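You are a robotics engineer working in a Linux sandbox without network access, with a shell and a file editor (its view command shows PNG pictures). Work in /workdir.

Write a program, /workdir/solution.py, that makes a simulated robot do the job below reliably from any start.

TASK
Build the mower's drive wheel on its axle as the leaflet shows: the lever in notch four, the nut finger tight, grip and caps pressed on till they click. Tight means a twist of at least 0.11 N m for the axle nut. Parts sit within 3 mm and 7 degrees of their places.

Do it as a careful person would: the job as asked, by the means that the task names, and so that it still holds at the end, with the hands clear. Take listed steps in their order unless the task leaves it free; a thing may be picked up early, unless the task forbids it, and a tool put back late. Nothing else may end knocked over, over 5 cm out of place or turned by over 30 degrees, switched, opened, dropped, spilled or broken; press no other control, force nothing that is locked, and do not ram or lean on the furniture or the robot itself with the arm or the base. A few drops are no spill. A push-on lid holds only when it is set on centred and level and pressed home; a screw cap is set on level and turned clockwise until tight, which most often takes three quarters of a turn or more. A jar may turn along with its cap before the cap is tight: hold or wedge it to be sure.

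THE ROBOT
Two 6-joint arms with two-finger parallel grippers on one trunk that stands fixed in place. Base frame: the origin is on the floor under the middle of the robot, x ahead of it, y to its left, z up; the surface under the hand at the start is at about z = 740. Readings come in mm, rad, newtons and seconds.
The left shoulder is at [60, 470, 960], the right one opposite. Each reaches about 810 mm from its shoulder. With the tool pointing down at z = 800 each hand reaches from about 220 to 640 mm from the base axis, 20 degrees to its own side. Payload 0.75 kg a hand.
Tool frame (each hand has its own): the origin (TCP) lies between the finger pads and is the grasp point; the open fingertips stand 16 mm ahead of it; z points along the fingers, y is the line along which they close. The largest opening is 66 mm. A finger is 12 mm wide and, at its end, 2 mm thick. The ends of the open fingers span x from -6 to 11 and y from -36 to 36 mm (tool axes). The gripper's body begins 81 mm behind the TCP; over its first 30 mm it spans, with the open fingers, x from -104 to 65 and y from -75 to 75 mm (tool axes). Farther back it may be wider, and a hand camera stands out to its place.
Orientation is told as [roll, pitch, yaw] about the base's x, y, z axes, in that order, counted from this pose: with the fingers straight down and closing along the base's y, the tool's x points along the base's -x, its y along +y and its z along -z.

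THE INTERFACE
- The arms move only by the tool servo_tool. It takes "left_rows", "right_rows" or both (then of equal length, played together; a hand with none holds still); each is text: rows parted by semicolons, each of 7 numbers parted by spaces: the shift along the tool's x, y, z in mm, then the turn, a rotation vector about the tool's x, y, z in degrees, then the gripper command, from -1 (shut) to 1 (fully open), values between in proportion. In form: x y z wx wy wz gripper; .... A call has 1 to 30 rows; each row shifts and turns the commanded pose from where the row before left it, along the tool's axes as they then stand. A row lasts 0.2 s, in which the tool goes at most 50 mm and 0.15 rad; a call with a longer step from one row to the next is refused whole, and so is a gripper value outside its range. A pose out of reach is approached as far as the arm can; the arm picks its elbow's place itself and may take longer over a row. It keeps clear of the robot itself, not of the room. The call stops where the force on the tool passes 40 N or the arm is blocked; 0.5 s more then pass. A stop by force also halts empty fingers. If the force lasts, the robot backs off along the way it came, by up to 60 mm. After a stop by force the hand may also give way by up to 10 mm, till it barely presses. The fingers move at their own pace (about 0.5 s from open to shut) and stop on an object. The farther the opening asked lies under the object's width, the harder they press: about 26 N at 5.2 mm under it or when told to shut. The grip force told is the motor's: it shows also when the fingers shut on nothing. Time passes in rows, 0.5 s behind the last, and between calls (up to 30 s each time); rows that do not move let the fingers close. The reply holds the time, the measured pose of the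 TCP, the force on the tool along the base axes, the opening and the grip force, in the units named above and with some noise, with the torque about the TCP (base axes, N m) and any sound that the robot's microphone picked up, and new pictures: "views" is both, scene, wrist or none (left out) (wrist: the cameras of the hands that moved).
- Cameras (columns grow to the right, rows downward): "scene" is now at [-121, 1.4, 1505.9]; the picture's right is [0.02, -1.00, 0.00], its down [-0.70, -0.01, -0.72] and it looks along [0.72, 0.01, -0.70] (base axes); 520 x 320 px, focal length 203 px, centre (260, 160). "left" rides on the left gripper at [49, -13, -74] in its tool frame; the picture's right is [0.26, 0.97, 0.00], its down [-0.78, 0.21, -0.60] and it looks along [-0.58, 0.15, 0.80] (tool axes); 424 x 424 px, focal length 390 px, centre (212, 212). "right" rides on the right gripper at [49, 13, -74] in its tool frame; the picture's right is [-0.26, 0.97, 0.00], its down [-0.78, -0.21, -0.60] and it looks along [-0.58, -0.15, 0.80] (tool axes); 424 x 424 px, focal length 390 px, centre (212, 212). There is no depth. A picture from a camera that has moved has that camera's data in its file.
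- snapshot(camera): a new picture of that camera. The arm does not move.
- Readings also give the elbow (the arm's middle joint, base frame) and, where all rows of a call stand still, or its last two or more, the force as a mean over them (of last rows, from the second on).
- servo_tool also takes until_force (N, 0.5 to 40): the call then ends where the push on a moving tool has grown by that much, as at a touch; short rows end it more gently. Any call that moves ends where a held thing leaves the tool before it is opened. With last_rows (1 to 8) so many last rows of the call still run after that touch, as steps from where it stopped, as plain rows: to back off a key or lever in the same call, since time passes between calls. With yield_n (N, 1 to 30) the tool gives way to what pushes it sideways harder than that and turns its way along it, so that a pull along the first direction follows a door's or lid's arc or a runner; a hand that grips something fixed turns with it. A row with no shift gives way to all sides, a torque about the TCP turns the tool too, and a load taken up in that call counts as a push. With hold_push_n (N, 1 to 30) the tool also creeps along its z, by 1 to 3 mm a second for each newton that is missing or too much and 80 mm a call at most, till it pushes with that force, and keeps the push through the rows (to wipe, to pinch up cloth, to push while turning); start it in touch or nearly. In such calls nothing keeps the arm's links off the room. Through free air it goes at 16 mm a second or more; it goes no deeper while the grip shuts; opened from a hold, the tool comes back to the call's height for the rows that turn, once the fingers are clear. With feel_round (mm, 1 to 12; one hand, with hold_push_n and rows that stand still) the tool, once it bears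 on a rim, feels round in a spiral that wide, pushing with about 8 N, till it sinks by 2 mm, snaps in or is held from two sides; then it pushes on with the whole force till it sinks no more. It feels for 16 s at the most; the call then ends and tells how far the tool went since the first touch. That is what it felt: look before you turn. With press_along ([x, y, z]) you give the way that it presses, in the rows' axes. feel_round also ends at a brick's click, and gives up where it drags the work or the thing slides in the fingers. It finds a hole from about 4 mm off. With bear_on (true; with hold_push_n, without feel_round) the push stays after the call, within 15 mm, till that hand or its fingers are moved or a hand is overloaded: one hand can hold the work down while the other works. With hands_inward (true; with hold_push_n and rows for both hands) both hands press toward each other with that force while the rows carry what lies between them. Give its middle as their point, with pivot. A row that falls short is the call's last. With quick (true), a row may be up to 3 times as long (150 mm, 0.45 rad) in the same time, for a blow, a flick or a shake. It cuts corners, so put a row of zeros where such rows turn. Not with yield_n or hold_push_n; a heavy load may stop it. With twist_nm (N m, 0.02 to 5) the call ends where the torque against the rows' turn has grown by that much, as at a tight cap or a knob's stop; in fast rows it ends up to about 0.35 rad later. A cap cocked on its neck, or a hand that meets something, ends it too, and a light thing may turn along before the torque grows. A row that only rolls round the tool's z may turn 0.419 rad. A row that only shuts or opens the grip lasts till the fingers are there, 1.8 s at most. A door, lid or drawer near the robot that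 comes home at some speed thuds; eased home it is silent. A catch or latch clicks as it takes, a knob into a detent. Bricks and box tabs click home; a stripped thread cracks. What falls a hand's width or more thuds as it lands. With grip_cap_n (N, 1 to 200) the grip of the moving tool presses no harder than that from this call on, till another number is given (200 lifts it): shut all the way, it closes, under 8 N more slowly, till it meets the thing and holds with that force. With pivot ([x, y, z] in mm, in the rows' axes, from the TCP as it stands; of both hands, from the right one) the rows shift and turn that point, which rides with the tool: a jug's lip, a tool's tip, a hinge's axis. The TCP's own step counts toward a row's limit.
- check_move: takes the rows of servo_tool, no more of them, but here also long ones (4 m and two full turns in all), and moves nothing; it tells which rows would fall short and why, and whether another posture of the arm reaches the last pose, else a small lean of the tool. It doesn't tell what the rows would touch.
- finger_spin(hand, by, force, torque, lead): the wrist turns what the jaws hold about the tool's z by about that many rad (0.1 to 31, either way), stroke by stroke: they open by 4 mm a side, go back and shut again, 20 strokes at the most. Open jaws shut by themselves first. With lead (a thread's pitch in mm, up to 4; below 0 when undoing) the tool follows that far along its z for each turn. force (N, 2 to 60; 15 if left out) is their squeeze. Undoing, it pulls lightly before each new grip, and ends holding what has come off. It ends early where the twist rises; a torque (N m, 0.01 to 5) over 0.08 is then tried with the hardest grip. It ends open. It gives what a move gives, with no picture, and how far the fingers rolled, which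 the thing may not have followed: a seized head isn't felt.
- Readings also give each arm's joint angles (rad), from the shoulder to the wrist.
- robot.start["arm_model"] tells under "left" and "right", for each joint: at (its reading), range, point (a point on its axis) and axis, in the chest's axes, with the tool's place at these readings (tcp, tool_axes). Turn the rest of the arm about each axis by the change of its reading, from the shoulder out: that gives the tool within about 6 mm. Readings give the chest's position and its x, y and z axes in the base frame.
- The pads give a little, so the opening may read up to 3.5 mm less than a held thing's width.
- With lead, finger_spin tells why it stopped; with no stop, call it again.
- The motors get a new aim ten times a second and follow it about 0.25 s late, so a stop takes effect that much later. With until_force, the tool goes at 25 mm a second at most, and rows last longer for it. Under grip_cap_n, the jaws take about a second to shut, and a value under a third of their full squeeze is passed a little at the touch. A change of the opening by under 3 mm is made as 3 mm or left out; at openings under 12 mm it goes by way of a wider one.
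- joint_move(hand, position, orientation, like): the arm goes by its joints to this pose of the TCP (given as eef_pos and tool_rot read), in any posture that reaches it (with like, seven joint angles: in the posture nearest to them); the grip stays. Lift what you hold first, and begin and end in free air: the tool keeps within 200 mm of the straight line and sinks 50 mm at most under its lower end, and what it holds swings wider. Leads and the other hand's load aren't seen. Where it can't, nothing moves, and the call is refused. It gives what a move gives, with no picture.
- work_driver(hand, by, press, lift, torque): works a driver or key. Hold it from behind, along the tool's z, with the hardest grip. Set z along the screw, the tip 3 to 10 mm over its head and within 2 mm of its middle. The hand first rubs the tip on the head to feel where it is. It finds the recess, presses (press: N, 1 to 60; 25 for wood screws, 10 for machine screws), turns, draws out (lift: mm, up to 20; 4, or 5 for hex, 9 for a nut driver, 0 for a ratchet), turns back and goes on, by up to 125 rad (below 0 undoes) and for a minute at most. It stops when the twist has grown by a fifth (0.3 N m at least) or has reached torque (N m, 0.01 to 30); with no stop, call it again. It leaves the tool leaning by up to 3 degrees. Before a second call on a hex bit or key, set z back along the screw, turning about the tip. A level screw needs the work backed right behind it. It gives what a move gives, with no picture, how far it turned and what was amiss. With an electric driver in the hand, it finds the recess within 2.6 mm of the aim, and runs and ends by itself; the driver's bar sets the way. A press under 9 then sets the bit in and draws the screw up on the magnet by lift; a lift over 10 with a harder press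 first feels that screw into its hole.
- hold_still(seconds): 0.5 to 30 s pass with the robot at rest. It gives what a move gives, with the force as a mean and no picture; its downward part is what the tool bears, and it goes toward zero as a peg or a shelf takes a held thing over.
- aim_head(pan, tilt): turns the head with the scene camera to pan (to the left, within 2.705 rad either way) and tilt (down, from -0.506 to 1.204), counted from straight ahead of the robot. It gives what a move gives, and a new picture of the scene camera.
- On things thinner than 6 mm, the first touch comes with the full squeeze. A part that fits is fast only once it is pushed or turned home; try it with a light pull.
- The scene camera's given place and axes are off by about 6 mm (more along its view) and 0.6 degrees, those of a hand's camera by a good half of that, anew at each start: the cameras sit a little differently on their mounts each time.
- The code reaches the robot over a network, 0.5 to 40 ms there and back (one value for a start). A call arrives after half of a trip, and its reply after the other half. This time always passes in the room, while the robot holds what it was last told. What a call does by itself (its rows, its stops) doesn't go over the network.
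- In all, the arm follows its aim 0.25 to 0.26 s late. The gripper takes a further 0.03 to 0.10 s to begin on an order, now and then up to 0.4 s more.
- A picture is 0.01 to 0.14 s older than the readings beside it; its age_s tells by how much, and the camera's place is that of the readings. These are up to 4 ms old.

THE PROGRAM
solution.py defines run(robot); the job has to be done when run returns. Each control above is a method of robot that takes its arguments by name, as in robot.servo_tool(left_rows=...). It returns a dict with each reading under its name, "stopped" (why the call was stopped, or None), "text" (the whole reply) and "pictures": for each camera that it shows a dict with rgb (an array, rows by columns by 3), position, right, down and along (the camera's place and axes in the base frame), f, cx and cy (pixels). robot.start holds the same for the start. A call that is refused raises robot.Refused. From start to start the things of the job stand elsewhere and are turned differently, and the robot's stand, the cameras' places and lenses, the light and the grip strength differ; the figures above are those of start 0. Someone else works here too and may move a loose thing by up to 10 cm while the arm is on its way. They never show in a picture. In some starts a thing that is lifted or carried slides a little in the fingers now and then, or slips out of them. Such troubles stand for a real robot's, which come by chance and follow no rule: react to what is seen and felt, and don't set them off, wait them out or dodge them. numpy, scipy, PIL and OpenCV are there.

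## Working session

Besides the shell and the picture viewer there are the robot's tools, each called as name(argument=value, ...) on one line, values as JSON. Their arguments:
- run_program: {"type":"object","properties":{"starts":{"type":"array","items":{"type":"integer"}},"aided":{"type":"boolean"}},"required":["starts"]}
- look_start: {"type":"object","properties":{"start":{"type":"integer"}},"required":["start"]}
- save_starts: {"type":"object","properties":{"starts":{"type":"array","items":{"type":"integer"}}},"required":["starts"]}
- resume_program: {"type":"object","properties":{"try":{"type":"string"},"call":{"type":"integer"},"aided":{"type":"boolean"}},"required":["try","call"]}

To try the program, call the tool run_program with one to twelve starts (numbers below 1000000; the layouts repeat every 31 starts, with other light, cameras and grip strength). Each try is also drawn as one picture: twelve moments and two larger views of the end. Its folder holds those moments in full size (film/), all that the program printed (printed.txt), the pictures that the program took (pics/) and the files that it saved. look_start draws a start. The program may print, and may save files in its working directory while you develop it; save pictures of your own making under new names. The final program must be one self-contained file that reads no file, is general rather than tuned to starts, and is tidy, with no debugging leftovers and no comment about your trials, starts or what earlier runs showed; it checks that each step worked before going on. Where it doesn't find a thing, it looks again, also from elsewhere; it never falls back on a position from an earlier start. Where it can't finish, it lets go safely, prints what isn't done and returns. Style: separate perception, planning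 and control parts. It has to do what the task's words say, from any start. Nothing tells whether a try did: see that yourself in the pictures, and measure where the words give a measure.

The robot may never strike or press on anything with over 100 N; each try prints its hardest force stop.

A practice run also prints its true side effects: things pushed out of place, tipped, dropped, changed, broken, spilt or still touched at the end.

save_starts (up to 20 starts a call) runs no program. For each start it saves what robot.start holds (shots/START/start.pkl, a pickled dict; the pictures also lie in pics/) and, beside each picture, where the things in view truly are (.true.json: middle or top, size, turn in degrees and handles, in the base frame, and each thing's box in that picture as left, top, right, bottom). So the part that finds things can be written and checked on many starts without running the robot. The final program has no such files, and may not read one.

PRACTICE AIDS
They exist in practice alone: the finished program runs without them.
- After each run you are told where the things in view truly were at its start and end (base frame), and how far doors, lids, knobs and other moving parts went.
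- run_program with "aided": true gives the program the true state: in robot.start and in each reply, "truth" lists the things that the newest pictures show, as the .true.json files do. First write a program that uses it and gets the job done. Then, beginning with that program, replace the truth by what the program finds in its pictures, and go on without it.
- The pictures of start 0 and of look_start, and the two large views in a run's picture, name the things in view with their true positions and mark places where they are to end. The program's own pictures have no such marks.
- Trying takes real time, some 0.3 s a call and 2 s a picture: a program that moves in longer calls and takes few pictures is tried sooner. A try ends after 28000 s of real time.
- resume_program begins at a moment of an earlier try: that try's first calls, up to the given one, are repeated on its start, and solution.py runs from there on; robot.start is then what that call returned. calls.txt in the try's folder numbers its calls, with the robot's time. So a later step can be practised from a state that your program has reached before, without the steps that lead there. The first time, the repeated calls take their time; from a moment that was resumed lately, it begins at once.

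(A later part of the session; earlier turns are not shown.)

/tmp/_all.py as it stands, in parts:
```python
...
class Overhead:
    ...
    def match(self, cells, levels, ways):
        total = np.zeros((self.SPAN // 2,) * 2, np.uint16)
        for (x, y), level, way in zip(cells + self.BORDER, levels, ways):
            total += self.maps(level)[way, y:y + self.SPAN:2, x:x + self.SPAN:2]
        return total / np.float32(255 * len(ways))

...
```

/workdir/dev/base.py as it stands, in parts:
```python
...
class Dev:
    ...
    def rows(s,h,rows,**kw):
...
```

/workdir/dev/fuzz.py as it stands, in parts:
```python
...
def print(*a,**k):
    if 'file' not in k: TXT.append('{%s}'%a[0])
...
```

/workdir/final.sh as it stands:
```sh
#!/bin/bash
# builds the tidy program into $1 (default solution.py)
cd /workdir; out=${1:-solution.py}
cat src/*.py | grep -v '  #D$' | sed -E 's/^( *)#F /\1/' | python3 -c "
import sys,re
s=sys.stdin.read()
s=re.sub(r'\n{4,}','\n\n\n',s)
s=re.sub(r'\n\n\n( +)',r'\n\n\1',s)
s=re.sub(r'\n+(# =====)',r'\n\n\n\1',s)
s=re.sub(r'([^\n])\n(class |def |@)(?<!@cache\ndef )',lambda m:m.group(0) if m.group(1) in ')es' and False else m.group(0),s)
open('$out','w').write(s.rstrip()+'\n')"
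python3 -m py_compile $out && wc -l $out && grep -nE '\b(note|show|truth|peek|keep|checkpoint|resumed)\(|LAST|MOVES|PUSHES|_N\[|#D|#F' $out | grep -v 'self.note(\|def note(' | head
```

resume_program(try="045_start230", call=605, aided=true)

```text
start 230: the program ran to its end; ended at 1187 s after 2 calls; force stops 0; side effects: wh washer is still touched; picture: runs/048_start230/film.png
truly, at the start (base frame, mm): height lever middle [311.0, -216.0, 753.0], turned 129.0 degrees; dust shield middle [477.0, -395.0, 747.0], turned 166.0 degrees; pinion gear middle [319.0, -493.0, 747.0], turned -36.0 degrees; ball bearing middle [350.0, 95.0, 744.0], turned 79.0 degrees; drive wheel middle [485.0, 216.0, 763.0], turned 96.0 degrees; lever grip middle [579.0, -545.0, 751.0], turned -145.0 degrees; pinion cap middle [689.0, -321.0, 744.0], turned 131.0 degrees; axle nut middle [405.0, 77.0, 745.0], turned 23.0 degrees; hub cap middle [414.0, 1.0, 758.0], turned -45.0 degrees; leaflet middle [730.0, -38.0, 873.0], turned -94.0 degrees
truly, at the end (base frame, mm): height lever middle [383.0, -177.0, 771.0], turned -106.0 degrees; ball bearing middle [400.0, -115.0, 814.0], turned -138.0 degrees; drive wheel middle [400.0, -115.0, 793.0], turned 154.0 degrees; steel washer middle [398.0, -114.0, 836.0], turned 57.0 degrees; lever grip middle [364.0, -242.0, 780.0], turned 115.0 degrees; hub cap middle [337.0, 47.0, 758.0], turned -51.0 degrees; leaflet middle [730.0, -38.0, 873.0], turned -94.0 degrees; crank gear middle [450.0, -720.0, 751.0], turned -55.0 degrees; sump cover middle [302.0, -814.0, 766.0], turned -90.0 degrees; drive pulley middle [525.0, -715.0, 749.0], turned -90.0 degrees
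{'stopped': None, 'left_eef_pos': [392.2, -110.4, 843.2], 'left_tool_rot': [-0.058, 0.534, 1.689], 'left_contact_force': [0.4, -0.8, 4.8], 'left_wrist_torque': [0.07, 0.03, 0.0], 'left_gripper_width': 20.6, 'left_grasp_force': 30.9, 'left_joint angles': [1.0, 0.958, 0.0, 0.845, 0.232, 0.841, 2.592], 'left_elbow': [211.1, 234.9, 1084.2], "left joints allow a turn about the tool's z of": [5.585, -0.349]}
{'name': 'ball bearing', 'centre': [400.0, -115.0, 814.0], 'size': [28.0, 28.0, 9.0], 'yaw': -138.0, 'tilt': 0, 'foot_top_z': [810.0, 819.0]}
{'name': 'drive wheel', 'centre': [400.0, -115.0, 793.0], 'size': [187.0, 187.0, 46.0], 'yaw': 154.0, 'tilt': 0, 'foot_top_z': [770.0, 816.0]}
{'name': 'steel washer', 'centre': [398.0, -114.0, 836.0], 'size': [22.0, 21.0, 2.0], 'yaw': 57.0, 'tilt': 2, 'foot_top_z': [834.0, 838.0]}
{'name': 'ball bearing', 'centre': [400.0, -115.0, 814.0], 'size': [28.0, 28.0, 9.0], 'yaw': -138.0, 'tilt': 0, 'foot_top_z': [810.0, 819.0]}
{'name': 'drive wheel', 'centre': [400.0, -115.0, 793.0], 'size': [187.0, 187.0, 46.0], 'yaw': 154.0, 'tilt': 0, 'foot_top_z': [770.0, 816.0]}
{'name': 'steel washer', 'centre': [398.0, -114.0, 836.0], 'size': [22.0, 21.0, 2.0], 'yaw': 57.0, 'tilt': 2, 'foot_top_z': [834.0, 838.0]}
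```

resume_program(try="045_start230", call=610, aided=true)

```text
start 230: the program ran to its end; ended at 1196 s after 2 calls; force stops 0; side effects: wh washer is still touched; picture: runs/049_start230/film.png
truly, at the start (base frame, mm): height lever middle [311.0, -216.0, 753.0], turned 129.0 degrees; dust shield middle [477.0, -395.0, 747.0], turned 166.0 degrees; pinion gear middle [319.0, -493.0, 747.0], turned -36.0 degrees; ball bearing middle [350.0, 95.0, 744.0], turned 79.0 degrees; drive wheel middle [485.0, 216.0, 763.0], turned 96.0 degrees; lever grip middle [579.0, -545.0, 751.0], turned -145.0 degrees; pinion cap middle [689.0, -321.0, 744.0], turned 131.0 degrees; axle nut middle [405.0, 77.0, 745.0], turned 23.0 degrees; hub cap middle [414.0, 1.0, 758.0], turned -45.0 degrees; leaflet middle [730.0, -38.0, 873.0], turned -94.0 degrees
truly, at the end (base frame, mm): height lever middle [383.0, -177.0, 771.0], turned -106.0 degrees; ball bearing middle [400.0, -115.0, 814.0], turned -138.0 degrees; drive wheel middle [400.0, -115.0, 793.0], turned 154.0 degrees; steel washer middle [400.0, -115.0, 837.0], turned 57.0 degrees; lever grip middle [364.0, -242.0, 780.0], turned 115.0 degrees; hub cap middle [337.0, 47.0, 758.0], turned -51.0 degrees; leaflet middle [730.0, -38.0, 873.0], turned -94.0 degrees; crank gear middle [450.0, -720.0, 751.0], turned -55.0 degrees; sump cover middle [302.0, -814.0, 766.0], turned -90.0 degrees; drive pulley middle [525.0, -715.0, 749.0], turned -90.0 degrees
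{'stopped': None, 'left_eef_pos': [394.4, -111.7, 844.0], 'left_tool_rot': [-0.068, 0.526, 1.686], 'left_contact_force': [3.9, -8.0, -1.5], 'left_wrist_torque': [0.1, 0.06, -0.02], 'left_gripper_width': 20.3, 'left_grasp_force': 30.9, 'left_joint angles': [1.002, 0.97, 0.0, 0.815, 0.211, 0.86, 2.608], 'left_elbow': [212.1, 232.9, 1080.2], "left joints allow a turn about the tool's z of": [5.585, -0.349]}
{'name': 'ball bearing', 'centre': [400.0, -115.0, 814.0], 'size': [28.0, 28.0, 9.0], 'yaw': -138.0, 'tilt': 0, 'foot_top_z': [810.0, 819.0]}
{'name': 'drive wheel', 'centre': [400.0, -115.0, 793.0], 'size': [187.0, 187.0, 46.0], 'yaw': 154.0, 'tilt': 0, 'foot_top_z': [770.0, 816.0]}
{'name': 'steel washer', 'centre': [400.0, -115.0, 837.0], 'size': [22.0, 21.0, 2.0], 'yaw': 57.0, 'tilt': 3, 'foot_top_z': [835.0, 839.0]}
{'name': 'ball bearing', 'centre': [400.0, -115.0, 814.0], 'size': [28.0, 28.0, 9.0], 'yaw': -138.0, 'tilt': 0, 'foot_top_z': [810.0, 819.0]}
{'name': 'drive wheel', 'centre': [400.0, -115.0, 793.0], 'size': [187.0, 187.0, 46.0], 'yaw': 154.0, 'tilt': 0, 'foot_top_z': [770.0, 816.0]}
{'name': 'steel washer', 'centre': [400.0, -115.0, 837.0], 'size': [22.0, 21.0, 2.0], 'yaw': 57.0, 'tilt': 3, 'foot_top_z': [835.0, 839.0]}
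```

```bash
cd /workdir; cat > solution.py <<'E'
def run(robot):
    s=robot.start
    print({k[5:]:v for k,v in s.items() if k.startswith('left_') and 'elbow' not in k},s['stopped'],s['text'][:400] if s['clock']>1210 else '')
    r=robot.snapshot(camera='left')
    for t in r.get('truth',[]):
        if any(n in t['name'] for n in ('washer',)): print(t)
E
```

```text
(no output)
```

resume_program(try="045_start230", call=608, aided=true)

```text
start 230: the program ran to its end; ended at 1192 s after 1 calls; force stops 0; side effects: wh washer is still touched; wh washer does not stay where it was left; picture: runs/050_start230/film.png
truly, at the start (base frame, mm): height lever middle [311.0, -216.0, 753.0], turned 129.0 degrees; dust shield middle [477.0, -395.0, 747.0], turned 166.0 degrees; pinion gear middle [319.0, -493.0, 747.0], turned -36.0 degrees; ball bearing middle [350.0, 95.0, 744.0], turned 79.0 degrees; drive wheel middle [485.0, 216.0, 763.0], turned 96.0 degrees; lever grip middle [579.0, -545.0, 751.0], turned -145.0 degrees; pinion cap middle [689.0, -321.0, 744.0], turned 131.0 degrees; axle nut middle [405.0, 77.0, 745.0], turned 23.0 degrees; hub cap middle [414.0, 1.0, 758.0], turned -45.0 degrees; leaflet middle [730.0, -38.0, 873.0], turned -94.0 degrees
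truly, at the end (base frame, mm): height lever middle [383.0, -177.0, 771.0], turned -106.0 degrees; ball bearing middle [400.0, -115.0, 814.0], turned -138.0 degrees; drive wheel middle [400.0, -115.0, 793.0], turned 154.0 degrees; steel washer middle [401.0, -115.0, 844.0], turned 57.0 degrees; lever grip middle [364.0, -242.0, 780.0], turned 115.0 degrees; hub cap middle [337.0, 47.0, 758.0], turned -51.0 degrees; leaflet middle [730.0, -38.0, 873.0], turned -94.0 degrees; crank gear middle [450.0, -720.0, 751.0], turned -55.0 degrees; sump cover middle [302.0, -814.0, 766.0], turned -90.0 degrees; drive pulley middle [525.0, -715.0, 749.0], turned -90.0 degrees
{'eef_pos': [395.0, -112.0, 850.8], 'tool_rot': [-0.072, 0.531, 1.682], 'contact_force': [-2.0, 1.1, 0.5], 'wrist_torque': [0.06, 0.06, -0.01], 'gripper_width': 20.6, 'grasp_force': 30.9, 'joint angles': [1.0, 0.962, 0.0, 0.81, 0.211, 0.869, 2.604]} None 
{'name': 'steel washer', 'centre': [401.0, -115.0, 844.0], 'size': [22.0, 21.0, 2.0], 'yaw': 57.0, 'tilt': 3, 'foot_top_z': [842.0, 845.0]}
```

resume_program(try="045_start230", call=609, aided=true)

```text
start 230: the program ran to its end; ended at 1194 s after 1 calls; force stops 0; side effects: wh washer is still touched; picture: runs/051_start230/film.png
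truly, at the start (base frame, mm): height lever middle [311.0, -216.0, 753.0], turned 129.0 degrees; dust shield middle [477.0, -395.0, 747.0], turned 166.0 degrees; pinion gear middle [319.0, -493.0, 747.0], turned -36.0 degrees; ball bearing middle [350.0, 95.0, 744.0], turned 79.0 degrees; drive wheel middle [485.0, 216.0, 763.0], turned 96.0 degrees; lever grip middle [579.0, -545.0, 751.0], turned -145.0 degrees; pinion cap middle [689.0, -321.0, 744.0], turned 131.0 degrees; axle nut middle [405.0, 77.0, 745.0], turned 23.0 degrees; hub cap middle [414.0, 1.0, 758.0], turned -45.0 degrees; leaflet middle [730.0, -38.0, 873.0], turned -94.0 degrees
truly, at the end (base frame, mm): height lever middle [383.0, -177.0, 771.0], turned -106.0 degrees; ball bearing middle [400.0, -115.0, 814.0], turned -138.0 degrees; drive wheel middle [400.0, -115.0, 793.0], turned 154.0 degrees; steel washer middle [400.0, -114.0, 835.0], turned 57.0 degrees; lever grip middle [364.0, -242.0, 780.0], turned 115.0 degrees; hub cap middle [337.0, 47.0, 758.0], turned -51.0 degrees; leaflet middle [730.0, -38.0, 873.0], turned -94.0 degrees; crank gear middle [450.0, -720.0, 751.0], turned -55.0 degrees; sump cover middle [302.0, -814.0, 766.0], turned -90.0 degrees; drive pulley middle [525.0, -715.0, 749.0], turned -90.0 degrees
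{'eef_pos': [394.3, -111.1, 842.3], 'tool_rot': [-0.065, 0.519, 1.686], 'contact_force': [0.1, -2.1, 0.9], 'wrist_torque': [0.11, 0.06, -0.02], 'gripper_width': 20.3, 'grasp_force': 30.9, 'joint angles': [1.002, 0.976, 0.0, 0.81, 0.209, 0.867, 2.608]} None 
{'name': 'steel washer', 'centre': [400.0, -114.0, 835.0], 'size': [22.0, 21.0, 2.0], 'yaw': 57.0, 'tilt': 3, 'foot_top_z': [833.0, 837.0]}
```

resume_program(try="045_start230", call=611, aided=true)

```text
start 230: the program ran to its end; ended at 1214 s after 1 calls; force stops 0; side effects: wh washer is still touched; picture: runs/052_start230/film.png
truly, at the start (base frame, mm): height lever middle [311.0, -216.0, 753.0], turned 129.0 degrees; dust shield middle [477.0, -395.0, 747.0], turned 166.0 degrees; pinion gear middle [319.0, -493.0, 747.0], turned -36.0 degrees; ball bearing middle [350.0, 95.0, 744.0], turned 79.0 degrees; drive wheel middle [485.0, 216.0, 763.0], turned 96.0 degrees; lever grip middle [579.0, -545.0, 751.0], turned -145.0 degrees; pinion cap middle [689.0, -321.0, 744.0], turned 131.0 degrees; axle nut middle [405.0, 77.0, 745.0], turned 23.0 degrees; hub cap middle [414.0, 1.0, 758.0], turned -45.0 degrees; leaflet middle [730.0, -38.0, 873.0], turned -94.0 degrees
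truly, at the end (base frame, mm): height lever middle [383.0, -177.0, 771.0], turned -106.0 degrees; ball bearing middle [400.0, -115.0, 814.0], turned -138.0 degrees; drive wheel middle [400.0, -115.0, 793.0], turned 154.0 degrees; steel washer middle [406.0, -116.0, 834.0], turned 101.0 degrees; lever grip middle [364.0, -242.0, 780.0], turned 115.0 degrees; hub cap middle [337.0, 47.0, 758.0], turned -51.0 degrees; leaflet middle [730.0, -38.0, 873.0], turned -94.0 degrees; crank gear middle [450.0, -720.0, 751.0], turned -55.0 degrees; sump cover middle [302.0, -814.0, 766.0], turned -90.0 degrees; drive pulley middle [525.0, -715.0, 749.0], turned -90.0 degrees
{'eef_pos': [394.2, -111.6, 833.8], 'tool_rot': [-0.08, 0.594, 1.695], 'contact_force': [0.2, 0.4, 5.1], 'mean force': [1.23, 0.47, 5.11], 'wrist_torque': [-0.05, 0.18, 0.02], 'gripper_width': 11.5, 'grasp_force': 31.5, 'joint angles': [0.998, 0.935, 0.0, 0.946, 0.265, 0.702, 2.564]} None clock: 1213.7
left_eef_pos: [394.2, -111.6, 833.8]
left_tool_rot: [-0.08, 0.594, 1.695]
left_contact_force: [0.2, 0.4, 5.1]
left_mean force: [1.23, 0.47, 5.11]
left_wrist_torque: [-0.05, 0.18, 0.02]
left_gripper_width: 11.5
left_grasp_force: 31.5
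left_joint angles: [0.998, 0.935, 0.0, 0.946, 0.265, 0.702, 2.564]
left_elbow: [210.0, 237.0, 1090.0]
right_eef_pos: [256.9, -472.6, 970.5]
right_tool_ro
{'name': 'steel washer', 'centre': [406.0, -116.0, 834.0], 'size': [22.0, 21.0, 2.0], 'yaw': 101.0, 'tilt': 90, 'foot_top_z': [819.0, 850.0]}
```

```bash
cd /workdir; ./final.sh; python3 - <<'E'
import glob,re
tot=0;rows=[]
for d in sorted(glob.glob('/workdir/runs/0[34][0-9]_*/notes.txt')):
    if int(d.split('/')[-2][:3])<38: continue
    L=open(d).read().split('\n');kind='';seq=[]
    ev=[]
    for l in L:
        m=re.match(r'\s*(\d+) CHECKPOINT (.*)',l)
        if m: kind=m.group(2)
        m=re.match(r'\s*(\d+)\s+(dipped (\d+)|slid|felt) ([\d.-]+) \[([^\]]*)\] \[([^\]]*)\]',l)
        if m: ev.append((kind,int(m.group(1)),m.group(2).split()[0],m.group(3),float(m.group(4)),[float(x) for x in m.group(5).split()],float(m.group(6).split()[2])))
    cur=None
    for k,n,t,led,h,off,f in ev:
        if t=='dipped':
            ledge={'95':95.2,'80':80,'57':57.6,'51':51.6}.get(led,float(led));tot+=1
            if cur and cur[1]==(k,ledge) and not cur[2]: pass
            else:
                cur=[[],(k,ledge),False,d.split('/')[-2],n];rows.append(cur)
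        cur[0].append('%s%+.1f/%.0fN/%.1f'%(t[0],h-ledge,f,(off[0]**2+off[1]**2)**.5));cur[2]=h<ledge-1.8
print(tot,len(rows),sum(len(r[0])>1 for r in rows))
for r in rows:
    if len(r[0])>2: print(r[3],r[4],r[1],' '.join(r[0]))
import collections
two=[r for r in rows if len(r[0])==2]
print(len(two),collections.Counter(r[1] for r in two))
print(' '.join(r[0][0] for r in two[:90]))
E
```

```text
3100 solution.py
1017 902 277
039_start100 657 ('ball bearing', 80) d-1.0/2N/0.7 s-0.7/3N/1.4 d-2.1/3N/0.3
039_start103 121 ('bronze bushing', 57.6) d+0.8/1N/1.5 s+0.3/1N/1.4 d-5.9/1N/1.7
039_start103 279 ('odd lever grip', 44.0) d-1.2/5N/0.3 s-1.7/1N/0.4 d-2.4/3N/0.8
039_start103 676 ('odd ball bearing', 80) d-1.4/5N/0.7 s+0.4/-1N/1.4 d+0.2/2N/1.8 s-1.9/5N/0.2
039_start106 313 ('ball bearing', 80) d-1.1/3N/0.2 s-1.2/5N/0.2 d-0.2/4N/1.0 s-1.3/3N/0.4 f-4.2/-7N/0.4
039_start110 228 ('dust shield', 80) d+0.5/0N/0.8 s-0.5/2N/0.4 d-0.6/2N/0.5 s-2.4/2N/0.8
039_start110 276 ('lever grip', 44.0) d-1.3/4N/0.2 s-1.7/2N/0.2 d-1.8/3N/0.7
039_start110 339 ('ball bearing', 80) d-1.6/4N/1.2 s-1.5/4N/0.6 d-0.7/2N/0.8 s-2.2/-3N/1.1
039_start110 717 ('ball bearing', 80) d+0.3/2N/1.8 s+0.4/1N/0.6 d+0.5/2N/2.1 s-0.5/2N/1.5 f-4.1/-2N/0.8
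039_start112 550 ('odd pinion cap', 57.6) d-1.3/2N/0.5 s-1.6/2N/0.4 d-1.0/3N/0.6 s-1.7/3N/0.4 f-5.1/-0N/1.4
039_start112 713 ('odd ball bearing', 80) d+0.4/4N/1.7 s-0.3/4N/1.0 d-1.3/6N/0.6 s-1.3/2N/0.6 f-2.8/-2N/1.0
039_start112 839 ('axle nut', 95.2) d-1.4/5N/2.2 s-1.3/-1N/1.3 d-1.8/2N/0.8
039_start113 225 ('lever grip', 44.0) d+0.2/6N/1.7 s-0.4/3N/0.8 d+0.2/6N/1.2 s+0.2/9N/1.6 f-1.7/-0N/1.5 d+0.4/2N/0.9 s-1.7/4N/1.0 f-15.8/-1N/2.9
039_start113 510 ('spacer sleeve', 80) d+6.4/13N/7.6 s+5.9/12N/8.1 d+1.0/5N/0.7 s-0.8/1N/1.6 f-17.9/-0N/4.5
039_start93 583 ('ball bearing', 80) d-0.7/5N/0.4 s-0.1/-2N/1.4 d-1.2/3N/0.1 s+0.1/-1N/1.8 f-4.6/1N/0.6
039_start93 901 ('hub cap', 75.0) d+0.3/3N/1.1 s-1.6/0N/0.5 d+0.4/5N/1.5 s-0.8/1N/0.6 f-7.9/-1N/0.6
039_start94 275 ('odd lever grip', 44.0) d-0.4/1N/2.7 s-0.9/5N/1.6 d-3.4/4N/1.3
039_start94 670 ('odd ball bearing', 80) d-0.8/2N/1.2 s-0.9/1N/1.3 d-0.5/2N/1.5 s-0.4/2N/0.5 f-4.0/-2N/0.4
039_start95 790 ('axle nut', 95.2) d-1.1/1N/0.7 s-0.2/2N/1.5 d-1.8/4N/1.4 d-3.0/2N/0.3
039_start96 562 ('odd pinion cap', 57.6) d-0.3/7N/1.6 s-0.3/9N/1.8 d-0.7/4N/0.3 s-0.5/3N/1.1 f-3.0/-0N/3.2
039_start97 112 ('bronze bushing', 51.6) d-0.6/1N/1.2 s-1.0/0N/0.8 d-1.0/4N/0.7 s-1.2/4N/0.4 f-25.9/-3N/0.3
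039_start97 706 ('ball bearing', 80) d-0.6/2N/0.8 s-0.9/2N/0.8 d+0.1/2N/1.1 s-1.6/5N/0.7 f-4.0/-5N/1.1
039_start97 774 ('steel washer', 95.2) d-1.2/3N/0.7 s+0.9/-2N/2.2 d-2.0/2N/0.7
040_start124 246 ('lever grip', 44.0) d-0.9/2N/0.7 s-1.7/2N/1.2 d-1.4/4N/0.8 s-1.8/4N/0.7
040_start124 307 ('ball bearing', 80) d-0.2/4N/1.1 s-0.1/4N/1.5 d-0.6/3N/0.4 s-1.1/2N/0.4 f-4.8/-5N/0.5
040_start124 589 ('ball bearing', 80) d-1.7/3N/0.2 s-1.5/-2N/0.2 d-1.8/2N/0.8 s-1.6/-4N/0.6 f-3.7/-1N/0.1
040_start124 821 ('hub cap', 75.0) d-1.5/2N/0.9 s-1.6/-1N/0.4 d-2.5/0N/0.5
040_start129 115 ('height lever', 80) d+0.1/2N/0.9 s-0.2/2N/1.2 d+2.4/1N/1.8 s-1.8/8N/1.6
040_start129 167 ('height lever', 80) d-1.0/-0N/0.6 s-1.1/0N/0.4 d-3.2/0N/0.3
040_start129 344 ('lever grip', 44.0) d-0.6/3N/2.1 s-1.4/2N/0.2 d-2.6/2N/1.3
040_start129 402 ('ball bearing', 80) d-1.3/7N/0.1 s-1.5/1N/0.8 d-2.4/6N/0.8
040_start129 469 ('bronze washer', 51.6) d-1.2/3N/0.5 s-1.2/-0N/0.8 d-0.6/1N/0.8 s-2.3/9N/1.1
040_start129 559 ('pinion gear', 51.6) d-0.8/0N/1.1 s-0.9/-1N/1.3 d-1.2/4N/0.6 s-6.4/0N/0.2
040_start129 721 ('ball bearing', 80) d-0.8/3N/0.7 s-0.5/1N/0.8 d-0.3/3N/0.4 s-0.6/1N/0.1 f-3.9/-2N/0.9
040_start129 788 ('steel washer', 95.2) d+0.0/4N/3.4 s+1.6/-1N/0.8 d-6.1/2N/0.8
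040_start132 471 ('spacer sleeve', 80) d+0.2/3N/0.6 s-0.4/4N/1.2 d-0.1/3N/0.2 s-1.9/2N/1.4
040_start133 315 ('bronze washer', 51.6) d-0.6/4N/1.2 s-1.0/1N/0.8 d-2.6/2N/0.0
040_start133 527 ('ball bearing', 80) d-0.8/8N/0.6 s-1.0/7N/0.7 d+0.4/4N/1.0 s-1.1/7N/1.0 f-6.5/-4N/1.1
040_start136 215 ('lever grip', 44.0) d-1.3/5N/1.3 s-1.6/5N/1.4 d-5.4/2N/2.1
040_start136 678 ('axle nut', 95.2) d-1.5/3N/0.6 s-0.7/-2N/0.4 d-2.0/4N/0.7
040_start136 846 ('hub cap', 75.0) d-0.6/5N/0.4 s-0.6/-1N/0.6 d-0.8/1N/0.8 s-0.6/1N/1.0 f-10.1/-1N/0.2
040_start138 195 ('dust shield', 80) d-1.0/3N/0.5 s-1.1/4N/0.4 d-0.1/6N/1.7 s+0.0/3N/1.4 f-54.0/0N/0.6
040_start138 299 ('ball bearing', 80) d-1.4/4N/0.8 s-1.5/4N/0.6 d-1.1/4N/1.2 s-0.9/-1N/1.4 f-2.0/0N/0.0
040_start138 617 ('steel washer', 95.2) d-1.0/2N/0.4 s-1.7/-2N/0.3 d-3.7/1N/1.0
040_start138 793 ('hub cap', 75.0) d+0.1/5N/1.6 s-0.5/5N/1.9 d-2.8/1N/0.3
040_start139 111 ('height lever', 80) d-0.2/5N/1.4 s-0.6/3N/0.8 d-2.0/-0N/0.4
040_start139 608 ('ball bearing', 80) d-0.1/5N/1.8 s-1.6/2N/0.5 d-0.4/9N/1.2 s-1.6/4N/0.4 f-3.8/-1N/0.7
040_start139 674 ('steel washer', 95.2) d+1.2/-0N/0.9 s-0.5/1N/1.4 d-1.5/2N/0.6 s-2.3/-1N/0.8
040_start140 580 ('ball bearing', 80) d-0.8/2N/0.5 s-1.1/1N/0.1 d-1.8/3N/0.4 s-1.8/-4N/0.3 f-5.0/-1N/1.0
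040_start142 186 ('dust shield', 80) d-0.1/2N/0.6 s-1.8/0N/0.3 d-0.4/3N/1.3 s-2.5/0N/0.0
040_start142 278 ('ball bearing', 80) d-1.0/2N/0.2 s-1.5/4N/0.2 d-0.9/4N/1.2 s-1.8/7N/0.6 f-6.2/-1N/0.9
040_start142 394 ('spacer sleeve', 80) d+0.1/4N/1.6 s-1.1/6N/0.7 d+0.8/2N/1.7 s-1.8/6N/2.3 f-9.3/-1N/2.3
040_start142 488 ('pinion cap', 57.6) d-0.5/4N/1.1 s-0.6/-0N/0.8 d-4.8/2N/0.6
040_start144 210 ('lever grip', 44.0) d+0.3/6N/1.0 s+0.2/6N/1.3 d-1.9/5N/1.6
040_start144 267 ('ball bearing', 80) d+1.1/2N/1.7 s-1.7/2N/0.4 d-1.4/0N/0.7 s-1.9/1N/0.5
040_start144 885 ('hub cap', 75.0) d+0.8/7N/1.3 s+0.4/1N/0.9 d-0.6/9N/0.4 s-0.7/0N/0.4 f-6.2/-1N/0.5
041_start156 250 ('lever grip', 44.0) d-0.5/3N/1.5 s-0.9/2N/0.9 d-1.9/6N/0.4
041_start156 313 ('ball bearing', 80) d-1.2/3N/0.3 s-1.7/4N/0.6 d-1.7/5N/0.3 s-2.8/5N/0.4
041_start156 460 ('pinion gear', 51.6) d-0.2/-0N/1.7 s-1.2/9N/1.2 d-0.7/2N/1.0 s-1.1/2N/0.7 f-13.4/-2N/0.4
041_start156 829 ('hub cap', 75.0) d+0.0/7N/0.8 s-0.9/6N/0.2 d-0.8/6N/0.4 s-0.9/-0N/0.5 f-7.8/-0N/0.7
041_start157 120 ('height lever', 80) d-1.5/5N/0.6 s-1.5/1N/0.6 d-1.5/4N/1.0 s-4.8/0N/0.2
041_start157 340 ('ball bearing', 80) d-0.1/3N/2.0 s-1.5/6N/0.6 d-2.0/5N/0.4
041_start157 574 ('drive wheel', 95.2) d+169.7/-6N/150.3 s+16.0/-2N/185.9 d+180.0/-4N/142.7 s+18.7/-3N/183.4 f-58.3/-4N/180.5
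041_start157 1071 ('hub cap', 75.0) d-0.4/4N/0.1 s-0.7/2N/0.2 d+1.3/4N/3.3 s+1.0/13N/3.8 f-10.3/-0N/0.8
041_start158 128 ('bronze bushing', 51.6) d-1.4/1N/0.5 s-1.5/-0N/0.5 d+0.1/4N/1.5 s-2.3/0N/0.8
041_start158 270 ('ball bearing', 80) d-0.4/3N/0.9 s-1.5/8N/0.7 d-0.8/4N/0.8 s-2.6/8N/0.3
041_start158 360 ('spacer sleeve', 80) d+0.6/7N/0.2 s+0.1/9N/0.9 d-0.4/7N/0.3 s-0.5/4N/0.1 f-8.3/-2N/1.0
041_start158 593 ('ball bearing', 80) d-1.3/6N/0.4 s-1.3/8N/0.5 d-1.7/5N/0.1 s-1.9/-1N/0.1
041_start159 276 ('ball bearing', 80) d-1.5/2N/0.3 s-1.5/2N/0.3 d-0.5/4N/0.7 s-1.7/6N/0.2 f-4.6/-5N/0.2
041_start159 378 ('spacer sleeve', 80) d-1.1/4N/0.7 s-1.3/4N/0.8 d-6.1/2N/1.3
041_start161 262 ('ball bearing', 80) d-1.0/4N/0.5 s-1.4/5N/0.2 d-0.2/4N/1.6 s-1.3/2N/0.7 f-5.5/-1N/1.3
041_start161 661 ('steel washer', 95.2) d+1.2/2N/0.9 s+1.6/1N/1.0 d+1.5/1N/1.6 s-0.7/-1N/0.2 d-1.6/4N/1.5 s-2.7/-2N/0.2
041_start162 155 ('bronze bushing', 51.6) d-1.7/3N/0.6 s-0.1/-1N/1.4 d-0.2/6N/1.9 s-6.1/3N/0.5
041_start162 228 ('dust shield', 80) d-0.7/11N/1.4 s-1.5/-2N/0.7 d-4.1/1N/1.0
041_start162 273 ('lever grip', 44.0) d-0.8/2N/1.1 s-0.6/2N/2.0 d-2.1/3N/1.4
041_start165 707 ('axle nut', 95.2) d-1.4/3N/0.3 s-0.8/-2N/0.6 d-1.6/3N/1.0 s-3.6/7N/1.3
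041_start165 856 ('hub cap', 75.0) d-0.1/4N/2.1 s-0.1/-2N/2.2 d-3.7/2N/1.1
041_start168 247 ('lever grip', 44.0) d-0.4/7N/0.8 s-0.4/8N/0.7 d-1.4/5N/1.5 s-1.7/6N/1.6 f-16.6/1N/1.9
041_start168 306 ('ball bearing', 80) d-1.7/4N/0.6 s-1.8/3N/0.5 d-2.2/2N/0.3
041_start168 371 ('bronze washer', 51.6) d+4.0/9N/4.6 s-0.4/9N/3.2 d+10.6/12N/6.3 s+10.5/11N/6.7 f+8.5/-0N/14.6 d+10.1/12N/5.3 s+9.2/9N/7.5 f+4.8/-1N/13.9 d+11.3/14N/6.1 s+10.4/11N/7.7 f+5.3/-1N/15.1 d+11.3/14N/4.5 s+10.6/10N/7.1 f+8.8/-1N/6.8 d+11.4/13N/6.1 s+11.4/13N/6.3 f+7.9/0N/8.1
041_start168 492 ('bronze washer', 51.6) d-0.6/6N/0.7 s-0.7/8N/0.7 d+0.5/4N/1.7 s-2.7/1N/0.4
041_start168 721 ('ball bearing', 80) d-0.1/3N/1.6 s-1.5/2N/0.4 d-0.1/4N/1.3 s-1.2/2N/0.2 f-4.8/-2N/0.8
041_start168 810 ('axle nut', 95.2) d-1.6/4N/0.6 s-0.3/-2N/0.8 d-3.1/5N/1.0
041_start172 248 ('dust shield', 80) d+0.1/1N/1.7 s-0.1/1N/1.1 d-4.4/1N/0.7
041_start172 448 ('bronze washer', 51.6) d+5.9/7N/4.6 s+5.7/9N/4.1 d-2.1/1N/0.5
041_start172 563 ('pinion gear', 51.6) d-1.3/2N/0.7 s-1.6/2N/0.4 d-4.1/1N/0.3
041_start174 98 ('height lever', 80) d-0.3/6N/0.8 s-0.3/6N/0.9 d-2.7/1N/0.4
041_start174 242 ('lever grip', 44.0) d-1.0/4N/0.2 s-1.6/6N/0.5 d-0.8/4N/1.9 s-1.7/-2N/0.9 f-16.7/-0N/1.6
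041_start175 82 ('height lever', 95.2) d-1.5/5N/0.3 s-1.6/4N/1.4 d-0.3/3N/0.7 s-1.4/7N/1.9 f-10.8/-2N/8.4
041_start175 103 ('height lever', 80) d+6.4/8N/3.1 s+2.5/11N/3.4 d+6.5/9N/2.1 s+2.3/18N/1.9 f+7.4/-1N/15.1 d+1.2/-0N/56.6 s-5.8/4N/51.7
041_start175 243 ('height lever', 80) d-1.6/3N/0.6 s-1.7/2N/0.7 d-0.2/5N/1.4 s-2.0/-1N/1.2
041_start175 409 ('lever grip', 44.0) d-0.7/6N/0.9 s-1.6/2N/0.1 d-1.4/6N/0.8 s-3.8/1N/0.9
041_start175 463 ('ball bearing', 95.2) d+0.5/2N/1.7 s-1.3/1N/1.1 d-1.0/2N/1.0 s-9.2/1N/1.3
041_start175 476 ('ball bearing', 80) d-0.6/0N/1.1 s-1.5/6N/0.8 d-0.3/2N/1.0 s-1.6/6N/0.4 f-4.2/-5N/0.6
041_start175 651 ('pinion gear', 51.6) d-1.7/3N/0.4 s-1.6/3N/1.5 d-1.2/3N/1.3 s-1.2/1N/1.1 f-14.9/-1N/0.2
044_start132 144 ('bronze bushing', 51.6) d-1.6/2N/2.0 s-1.3/2N/1.2 d-3.0/1N/0.7
044_start132 209 ('dust shield', 80) d-0.7/4N/1.1 s-1.7/2N/0.1 d-3.4/1N/1.0
044_start139 154 ('bronze bushing', 51.6) d-0.8/1N/0.9 s-1.1/8N/1.1 d-2.9/2N/0.4
044_start139 256 ('lever grip', 44.0) d-1.1/5N/0.7 s-1.5/5N/0.5 d-1.8/6N/0.9
044_start165 186 ('dust shield', 80) d+0.9/11N/1.9 s+0.3/3N/1.0 d-2.5/0N/0.7
044_start165 258 ('lever grip', 44.0) d-0.7/5N/0.7 s-1.5/2N/0.5 d-1.7/3N/1.2 s-1.7/-2N/1.4 f+0.2/-1N/12.8 d-0.3/7N/0.7 s-0.2/3N/0.6 f-2.5/-1N/0.9
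044_start168 173 ('dust shield', 80) d+1.2/10N/0.8 s+1.1/14N/1.2 d-3.1/1N/1.1
044_start168 230 ('lever grip', 44.0) d-0.9/6N/1.1 s-1.7/4N/1.0 d-2.1/6N/0.3
046_start230 207 ('lever grip', 44.0) d-1.0/6N/0.3 s-1.6/2N/0.6 d-2.0/2N/0.7
046_start230 260 ('ball bearing', 80) d-1.3/6N/0.4 s-1.8/7N/0.5 d-1.2/3N/0.1 s-1.4/5N/0.4 f-3.9/-6N/0.4
046_start230 385 ('pinion gear', 51.6) d+6.7/10N/4.6 s-1.0/3N/0.6 d-4.4/2N/0.4
171 Counter({('bronze bushing', 51.6): 20, ('ball bearing', 80): 19, ('height lever', 80): 17, ('spacer sleeve', 80): 14, ('pinion gear', 51.6): 13, ('bronze washer', 51.6): 11, ('dust shield', 80): 11, ('lever grip', 44.0): 10, ('pinion cap', 57.6): 7, ('hub cap', 75.0): 7, ('odd pinion cap', 57.6): 5, ('axle nut', 95.2): 5, ('bronze washer', 57.6): 5, ('steel washer', 95.2): 4, ('pinion gear', 57.6): 4, ('dust shield', 95.2): 4, ('ball bearing', 95.2): 4, ('odd pinion gear', 51.6): 3, ('odd steel washer', 95.2): 2, ('odd ball bearing', 80): 2, ('height lever', 95.2): 2, ('spacer sleeve', 95.2): 1, ('bronze bushing', 57.6): 1})
d-1.8/4N/0.4 d-1.3/1N/1.7 d-1.4/1N/2.3 d-1.5/0N/1.1 d-0.2/2N/0.6 d-1.2/0N/0.6 d-1.8/1N/0.6 d-1.1/1N/1.1 d-1.6/3N/1.1 d-0.7/1N/0.7 d-0.7/5N/0.7 d-0.4/6N/1.6 d-1.7/2N/0.3 d-0.8/3N/1.8 d-1.0/3N/0.9 d-1.4/4N/1.2 d-1.5/2N/0.4 d-1.3/4N/0.5 d-1.0/2N/0.4 d+1.4/0N/1.1 d-0.5/2N/0.4 d-0.9/5N/0.4 d-0.7/2N/0.8 d-1.3/1N/0.9 d+0.3/4N/2.4 d-1.6/3N/0.5 d-1.6/3N/1.0 d-1.0/3N/1.1 d-1.4/1N/0.9 d-1.4/4N/0.9 d+0.2/4N/0.3 d-1.2/4N/0.0 d-1.6/1N/0.5 d+0.3/4N/3.0 d-1.4/8N/0.7 d+0.4/4N/2.0 d-1.0/3N/0.9 d+0.7/3N/0.5 d-1.2/1N/0.4 d-0.6/2N/0.5 d-0.1/2N/0.5 d-1.2/1N/0.5 d-1.3/0N/1.5 d-1.6/1N/0.6 d-1.5/3N/1.3 d-1.8/4N/0.7 d-1.1/3N/0.6 d+0.4/5N/1.0 d-0.6/5N/0.9 d-1.6/4N/0.8 d-0.6/4N/2.1 d-1.5/4N/0.5 d-1.7/4N/0.6 d-0.6/2N/1.1 d-1.2/5N/0.4 d-1.4/0N/1.8 d-1.5/2N/0.7 d-1.4/3N/2.0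 d-0.2/4N/0.7 d-1.2/2N/0.4 d-0.7/7N/1.1 d+0.6/9N/1.5 d-1.4/5N/0.4 d-1.6/5N/1.2 d-1.4/5N/0.8 d-1.4/2N/0.1 d-1.5/2N/0.2 d-1.0/5N/1.4 d-1.8/1N/0.7 d-1.5/1N/1.1 d-0.4/2N/1.5 d-1.8/4N/0.6 d-1.2/1N/2.1 d-0.2/1N/2.0 d-1.2/2N/0.8 d-0.7/6N/1.0 d-1.5/3N/0.7 d-1.7/4N/0.8 d-1.4/4N/0.4 d-0.2/4N/1.3 d-0.4/3N/1.3 d-0.7/5N/0.9 d-1.5/4N/0.8 d-0.6/5N/1.3 d-0.2/2N/1.6 d+0.5/5N/0.7 d-1.7/4N/2.6 d-1.3/1N/1.5 d-1.6/6N/0.7 d-1.1/2N/0.5
```

```bash
cd /workdir && cmp solution.py dev/final_045.py && echo same && wc -l solution.py src/*.py && ls runs | tail -15 && grep -n "def " src/70_job.py
```

```text
same
  3100 solution.py
   122 src/00_head.py
    53 src/05_kin.py
   162 src/10_solids.py
    52 src/12_bulk.py
   258 src/14_things.py
   195 src/20_fit.py
   120 src/25_calib.py
   333 src/30_find.py
   185 src/35_bench.py
   131 src/40_plan.py
   396 src/45_grasp.py
   239 src/50_arm.py
   169 src/60_scout.py
   739 src/70_job.py
  6254 total
045_start227
045_start230
045_start233
045_start236
045_start239
045_start242
045_start245
045_start247
046_start230
047_start230
048_start230
049_start230
050_start230
051_start230
052_start230
8:    def __init__(self, message, near):
16:    def __init__(self, part):
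28:    def __init__(self, scout, side, kind):
34:    def part_pose(self):
37:    def grips(self):
40:    def check_grip(self):
45:    def must(self, done):
51:    def widest(self, tool):
59:    def view_height(self, tool):
63:    def lower(self, goal, over):
76:    def take(self, T, tool, floor=TABLE):
93:    def shut(self, T):
98:    def pick(self, part, move):
119:    def look(self):
137:    def bring(self, target, lift):
160:    def release(self):
164:    def rise(self, by):
167:    def rise_over(self, height):
172:    def set_down(self, target, rest):
191:    def push_along(self, start, end):
198:    def back_off(self):
216:    def let_go(self):
241:    def __init__(self, scout, side, step):
246:    def height(self):
250:    def home(self):
253:    def tool_for(self, height, turn=0.0):
257:    def report(self, tag):  #D
261:    def approach(self):
269:    def retake(self, tool):
288:    def check_room(self, height):
295:    def pass_ledge(self, ledge):
322:    def wiggle(self, height, angle):
331:    def thread(self):
350:    def fit_on(self):
369:    def __init__(self, scout, side, step):
373:    def get_over(self, axes, tip):
383:    def press_home(self, axes, tip):
418:    def __init__(self, scout, step, sweep):
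425:    def height(self):
429:    def turn(self):
434:    def tool_at(self, turn, rise=0.0):
437:    def swing_to(self, goal, rises, pace, **options):
444:    def see_nut(self, trust):
456:    def flat_before(self, turn):
460:    def get_over(self):
468:    def take_flats(self):
485:    def stroke(self, most, pace, twist):
502:    def tighten(self):
528:def misfit(step, seat, found):
539:def can_be_driven(step, found):
549:    def __init__(self, robot):
555:    def bench(self):
558:    def survey(self):
562:    def plan(self, step, parts, keep_off=()):
574:    def shift(self, part, move):
579:    def nudge(self, part):
591:    def clear_way(self, step, *stops):
599:    def fetch(self, step):
616:    def retake(self, step, tried):
623:    def tamp(self, step):
630:    def screw(self, step, tried):
639:    def free_hand(self):
652:    def recover(self, step, troubles):
673:    def build(self, step):
713:    def withdraw(self):
721:def run(robot):
```

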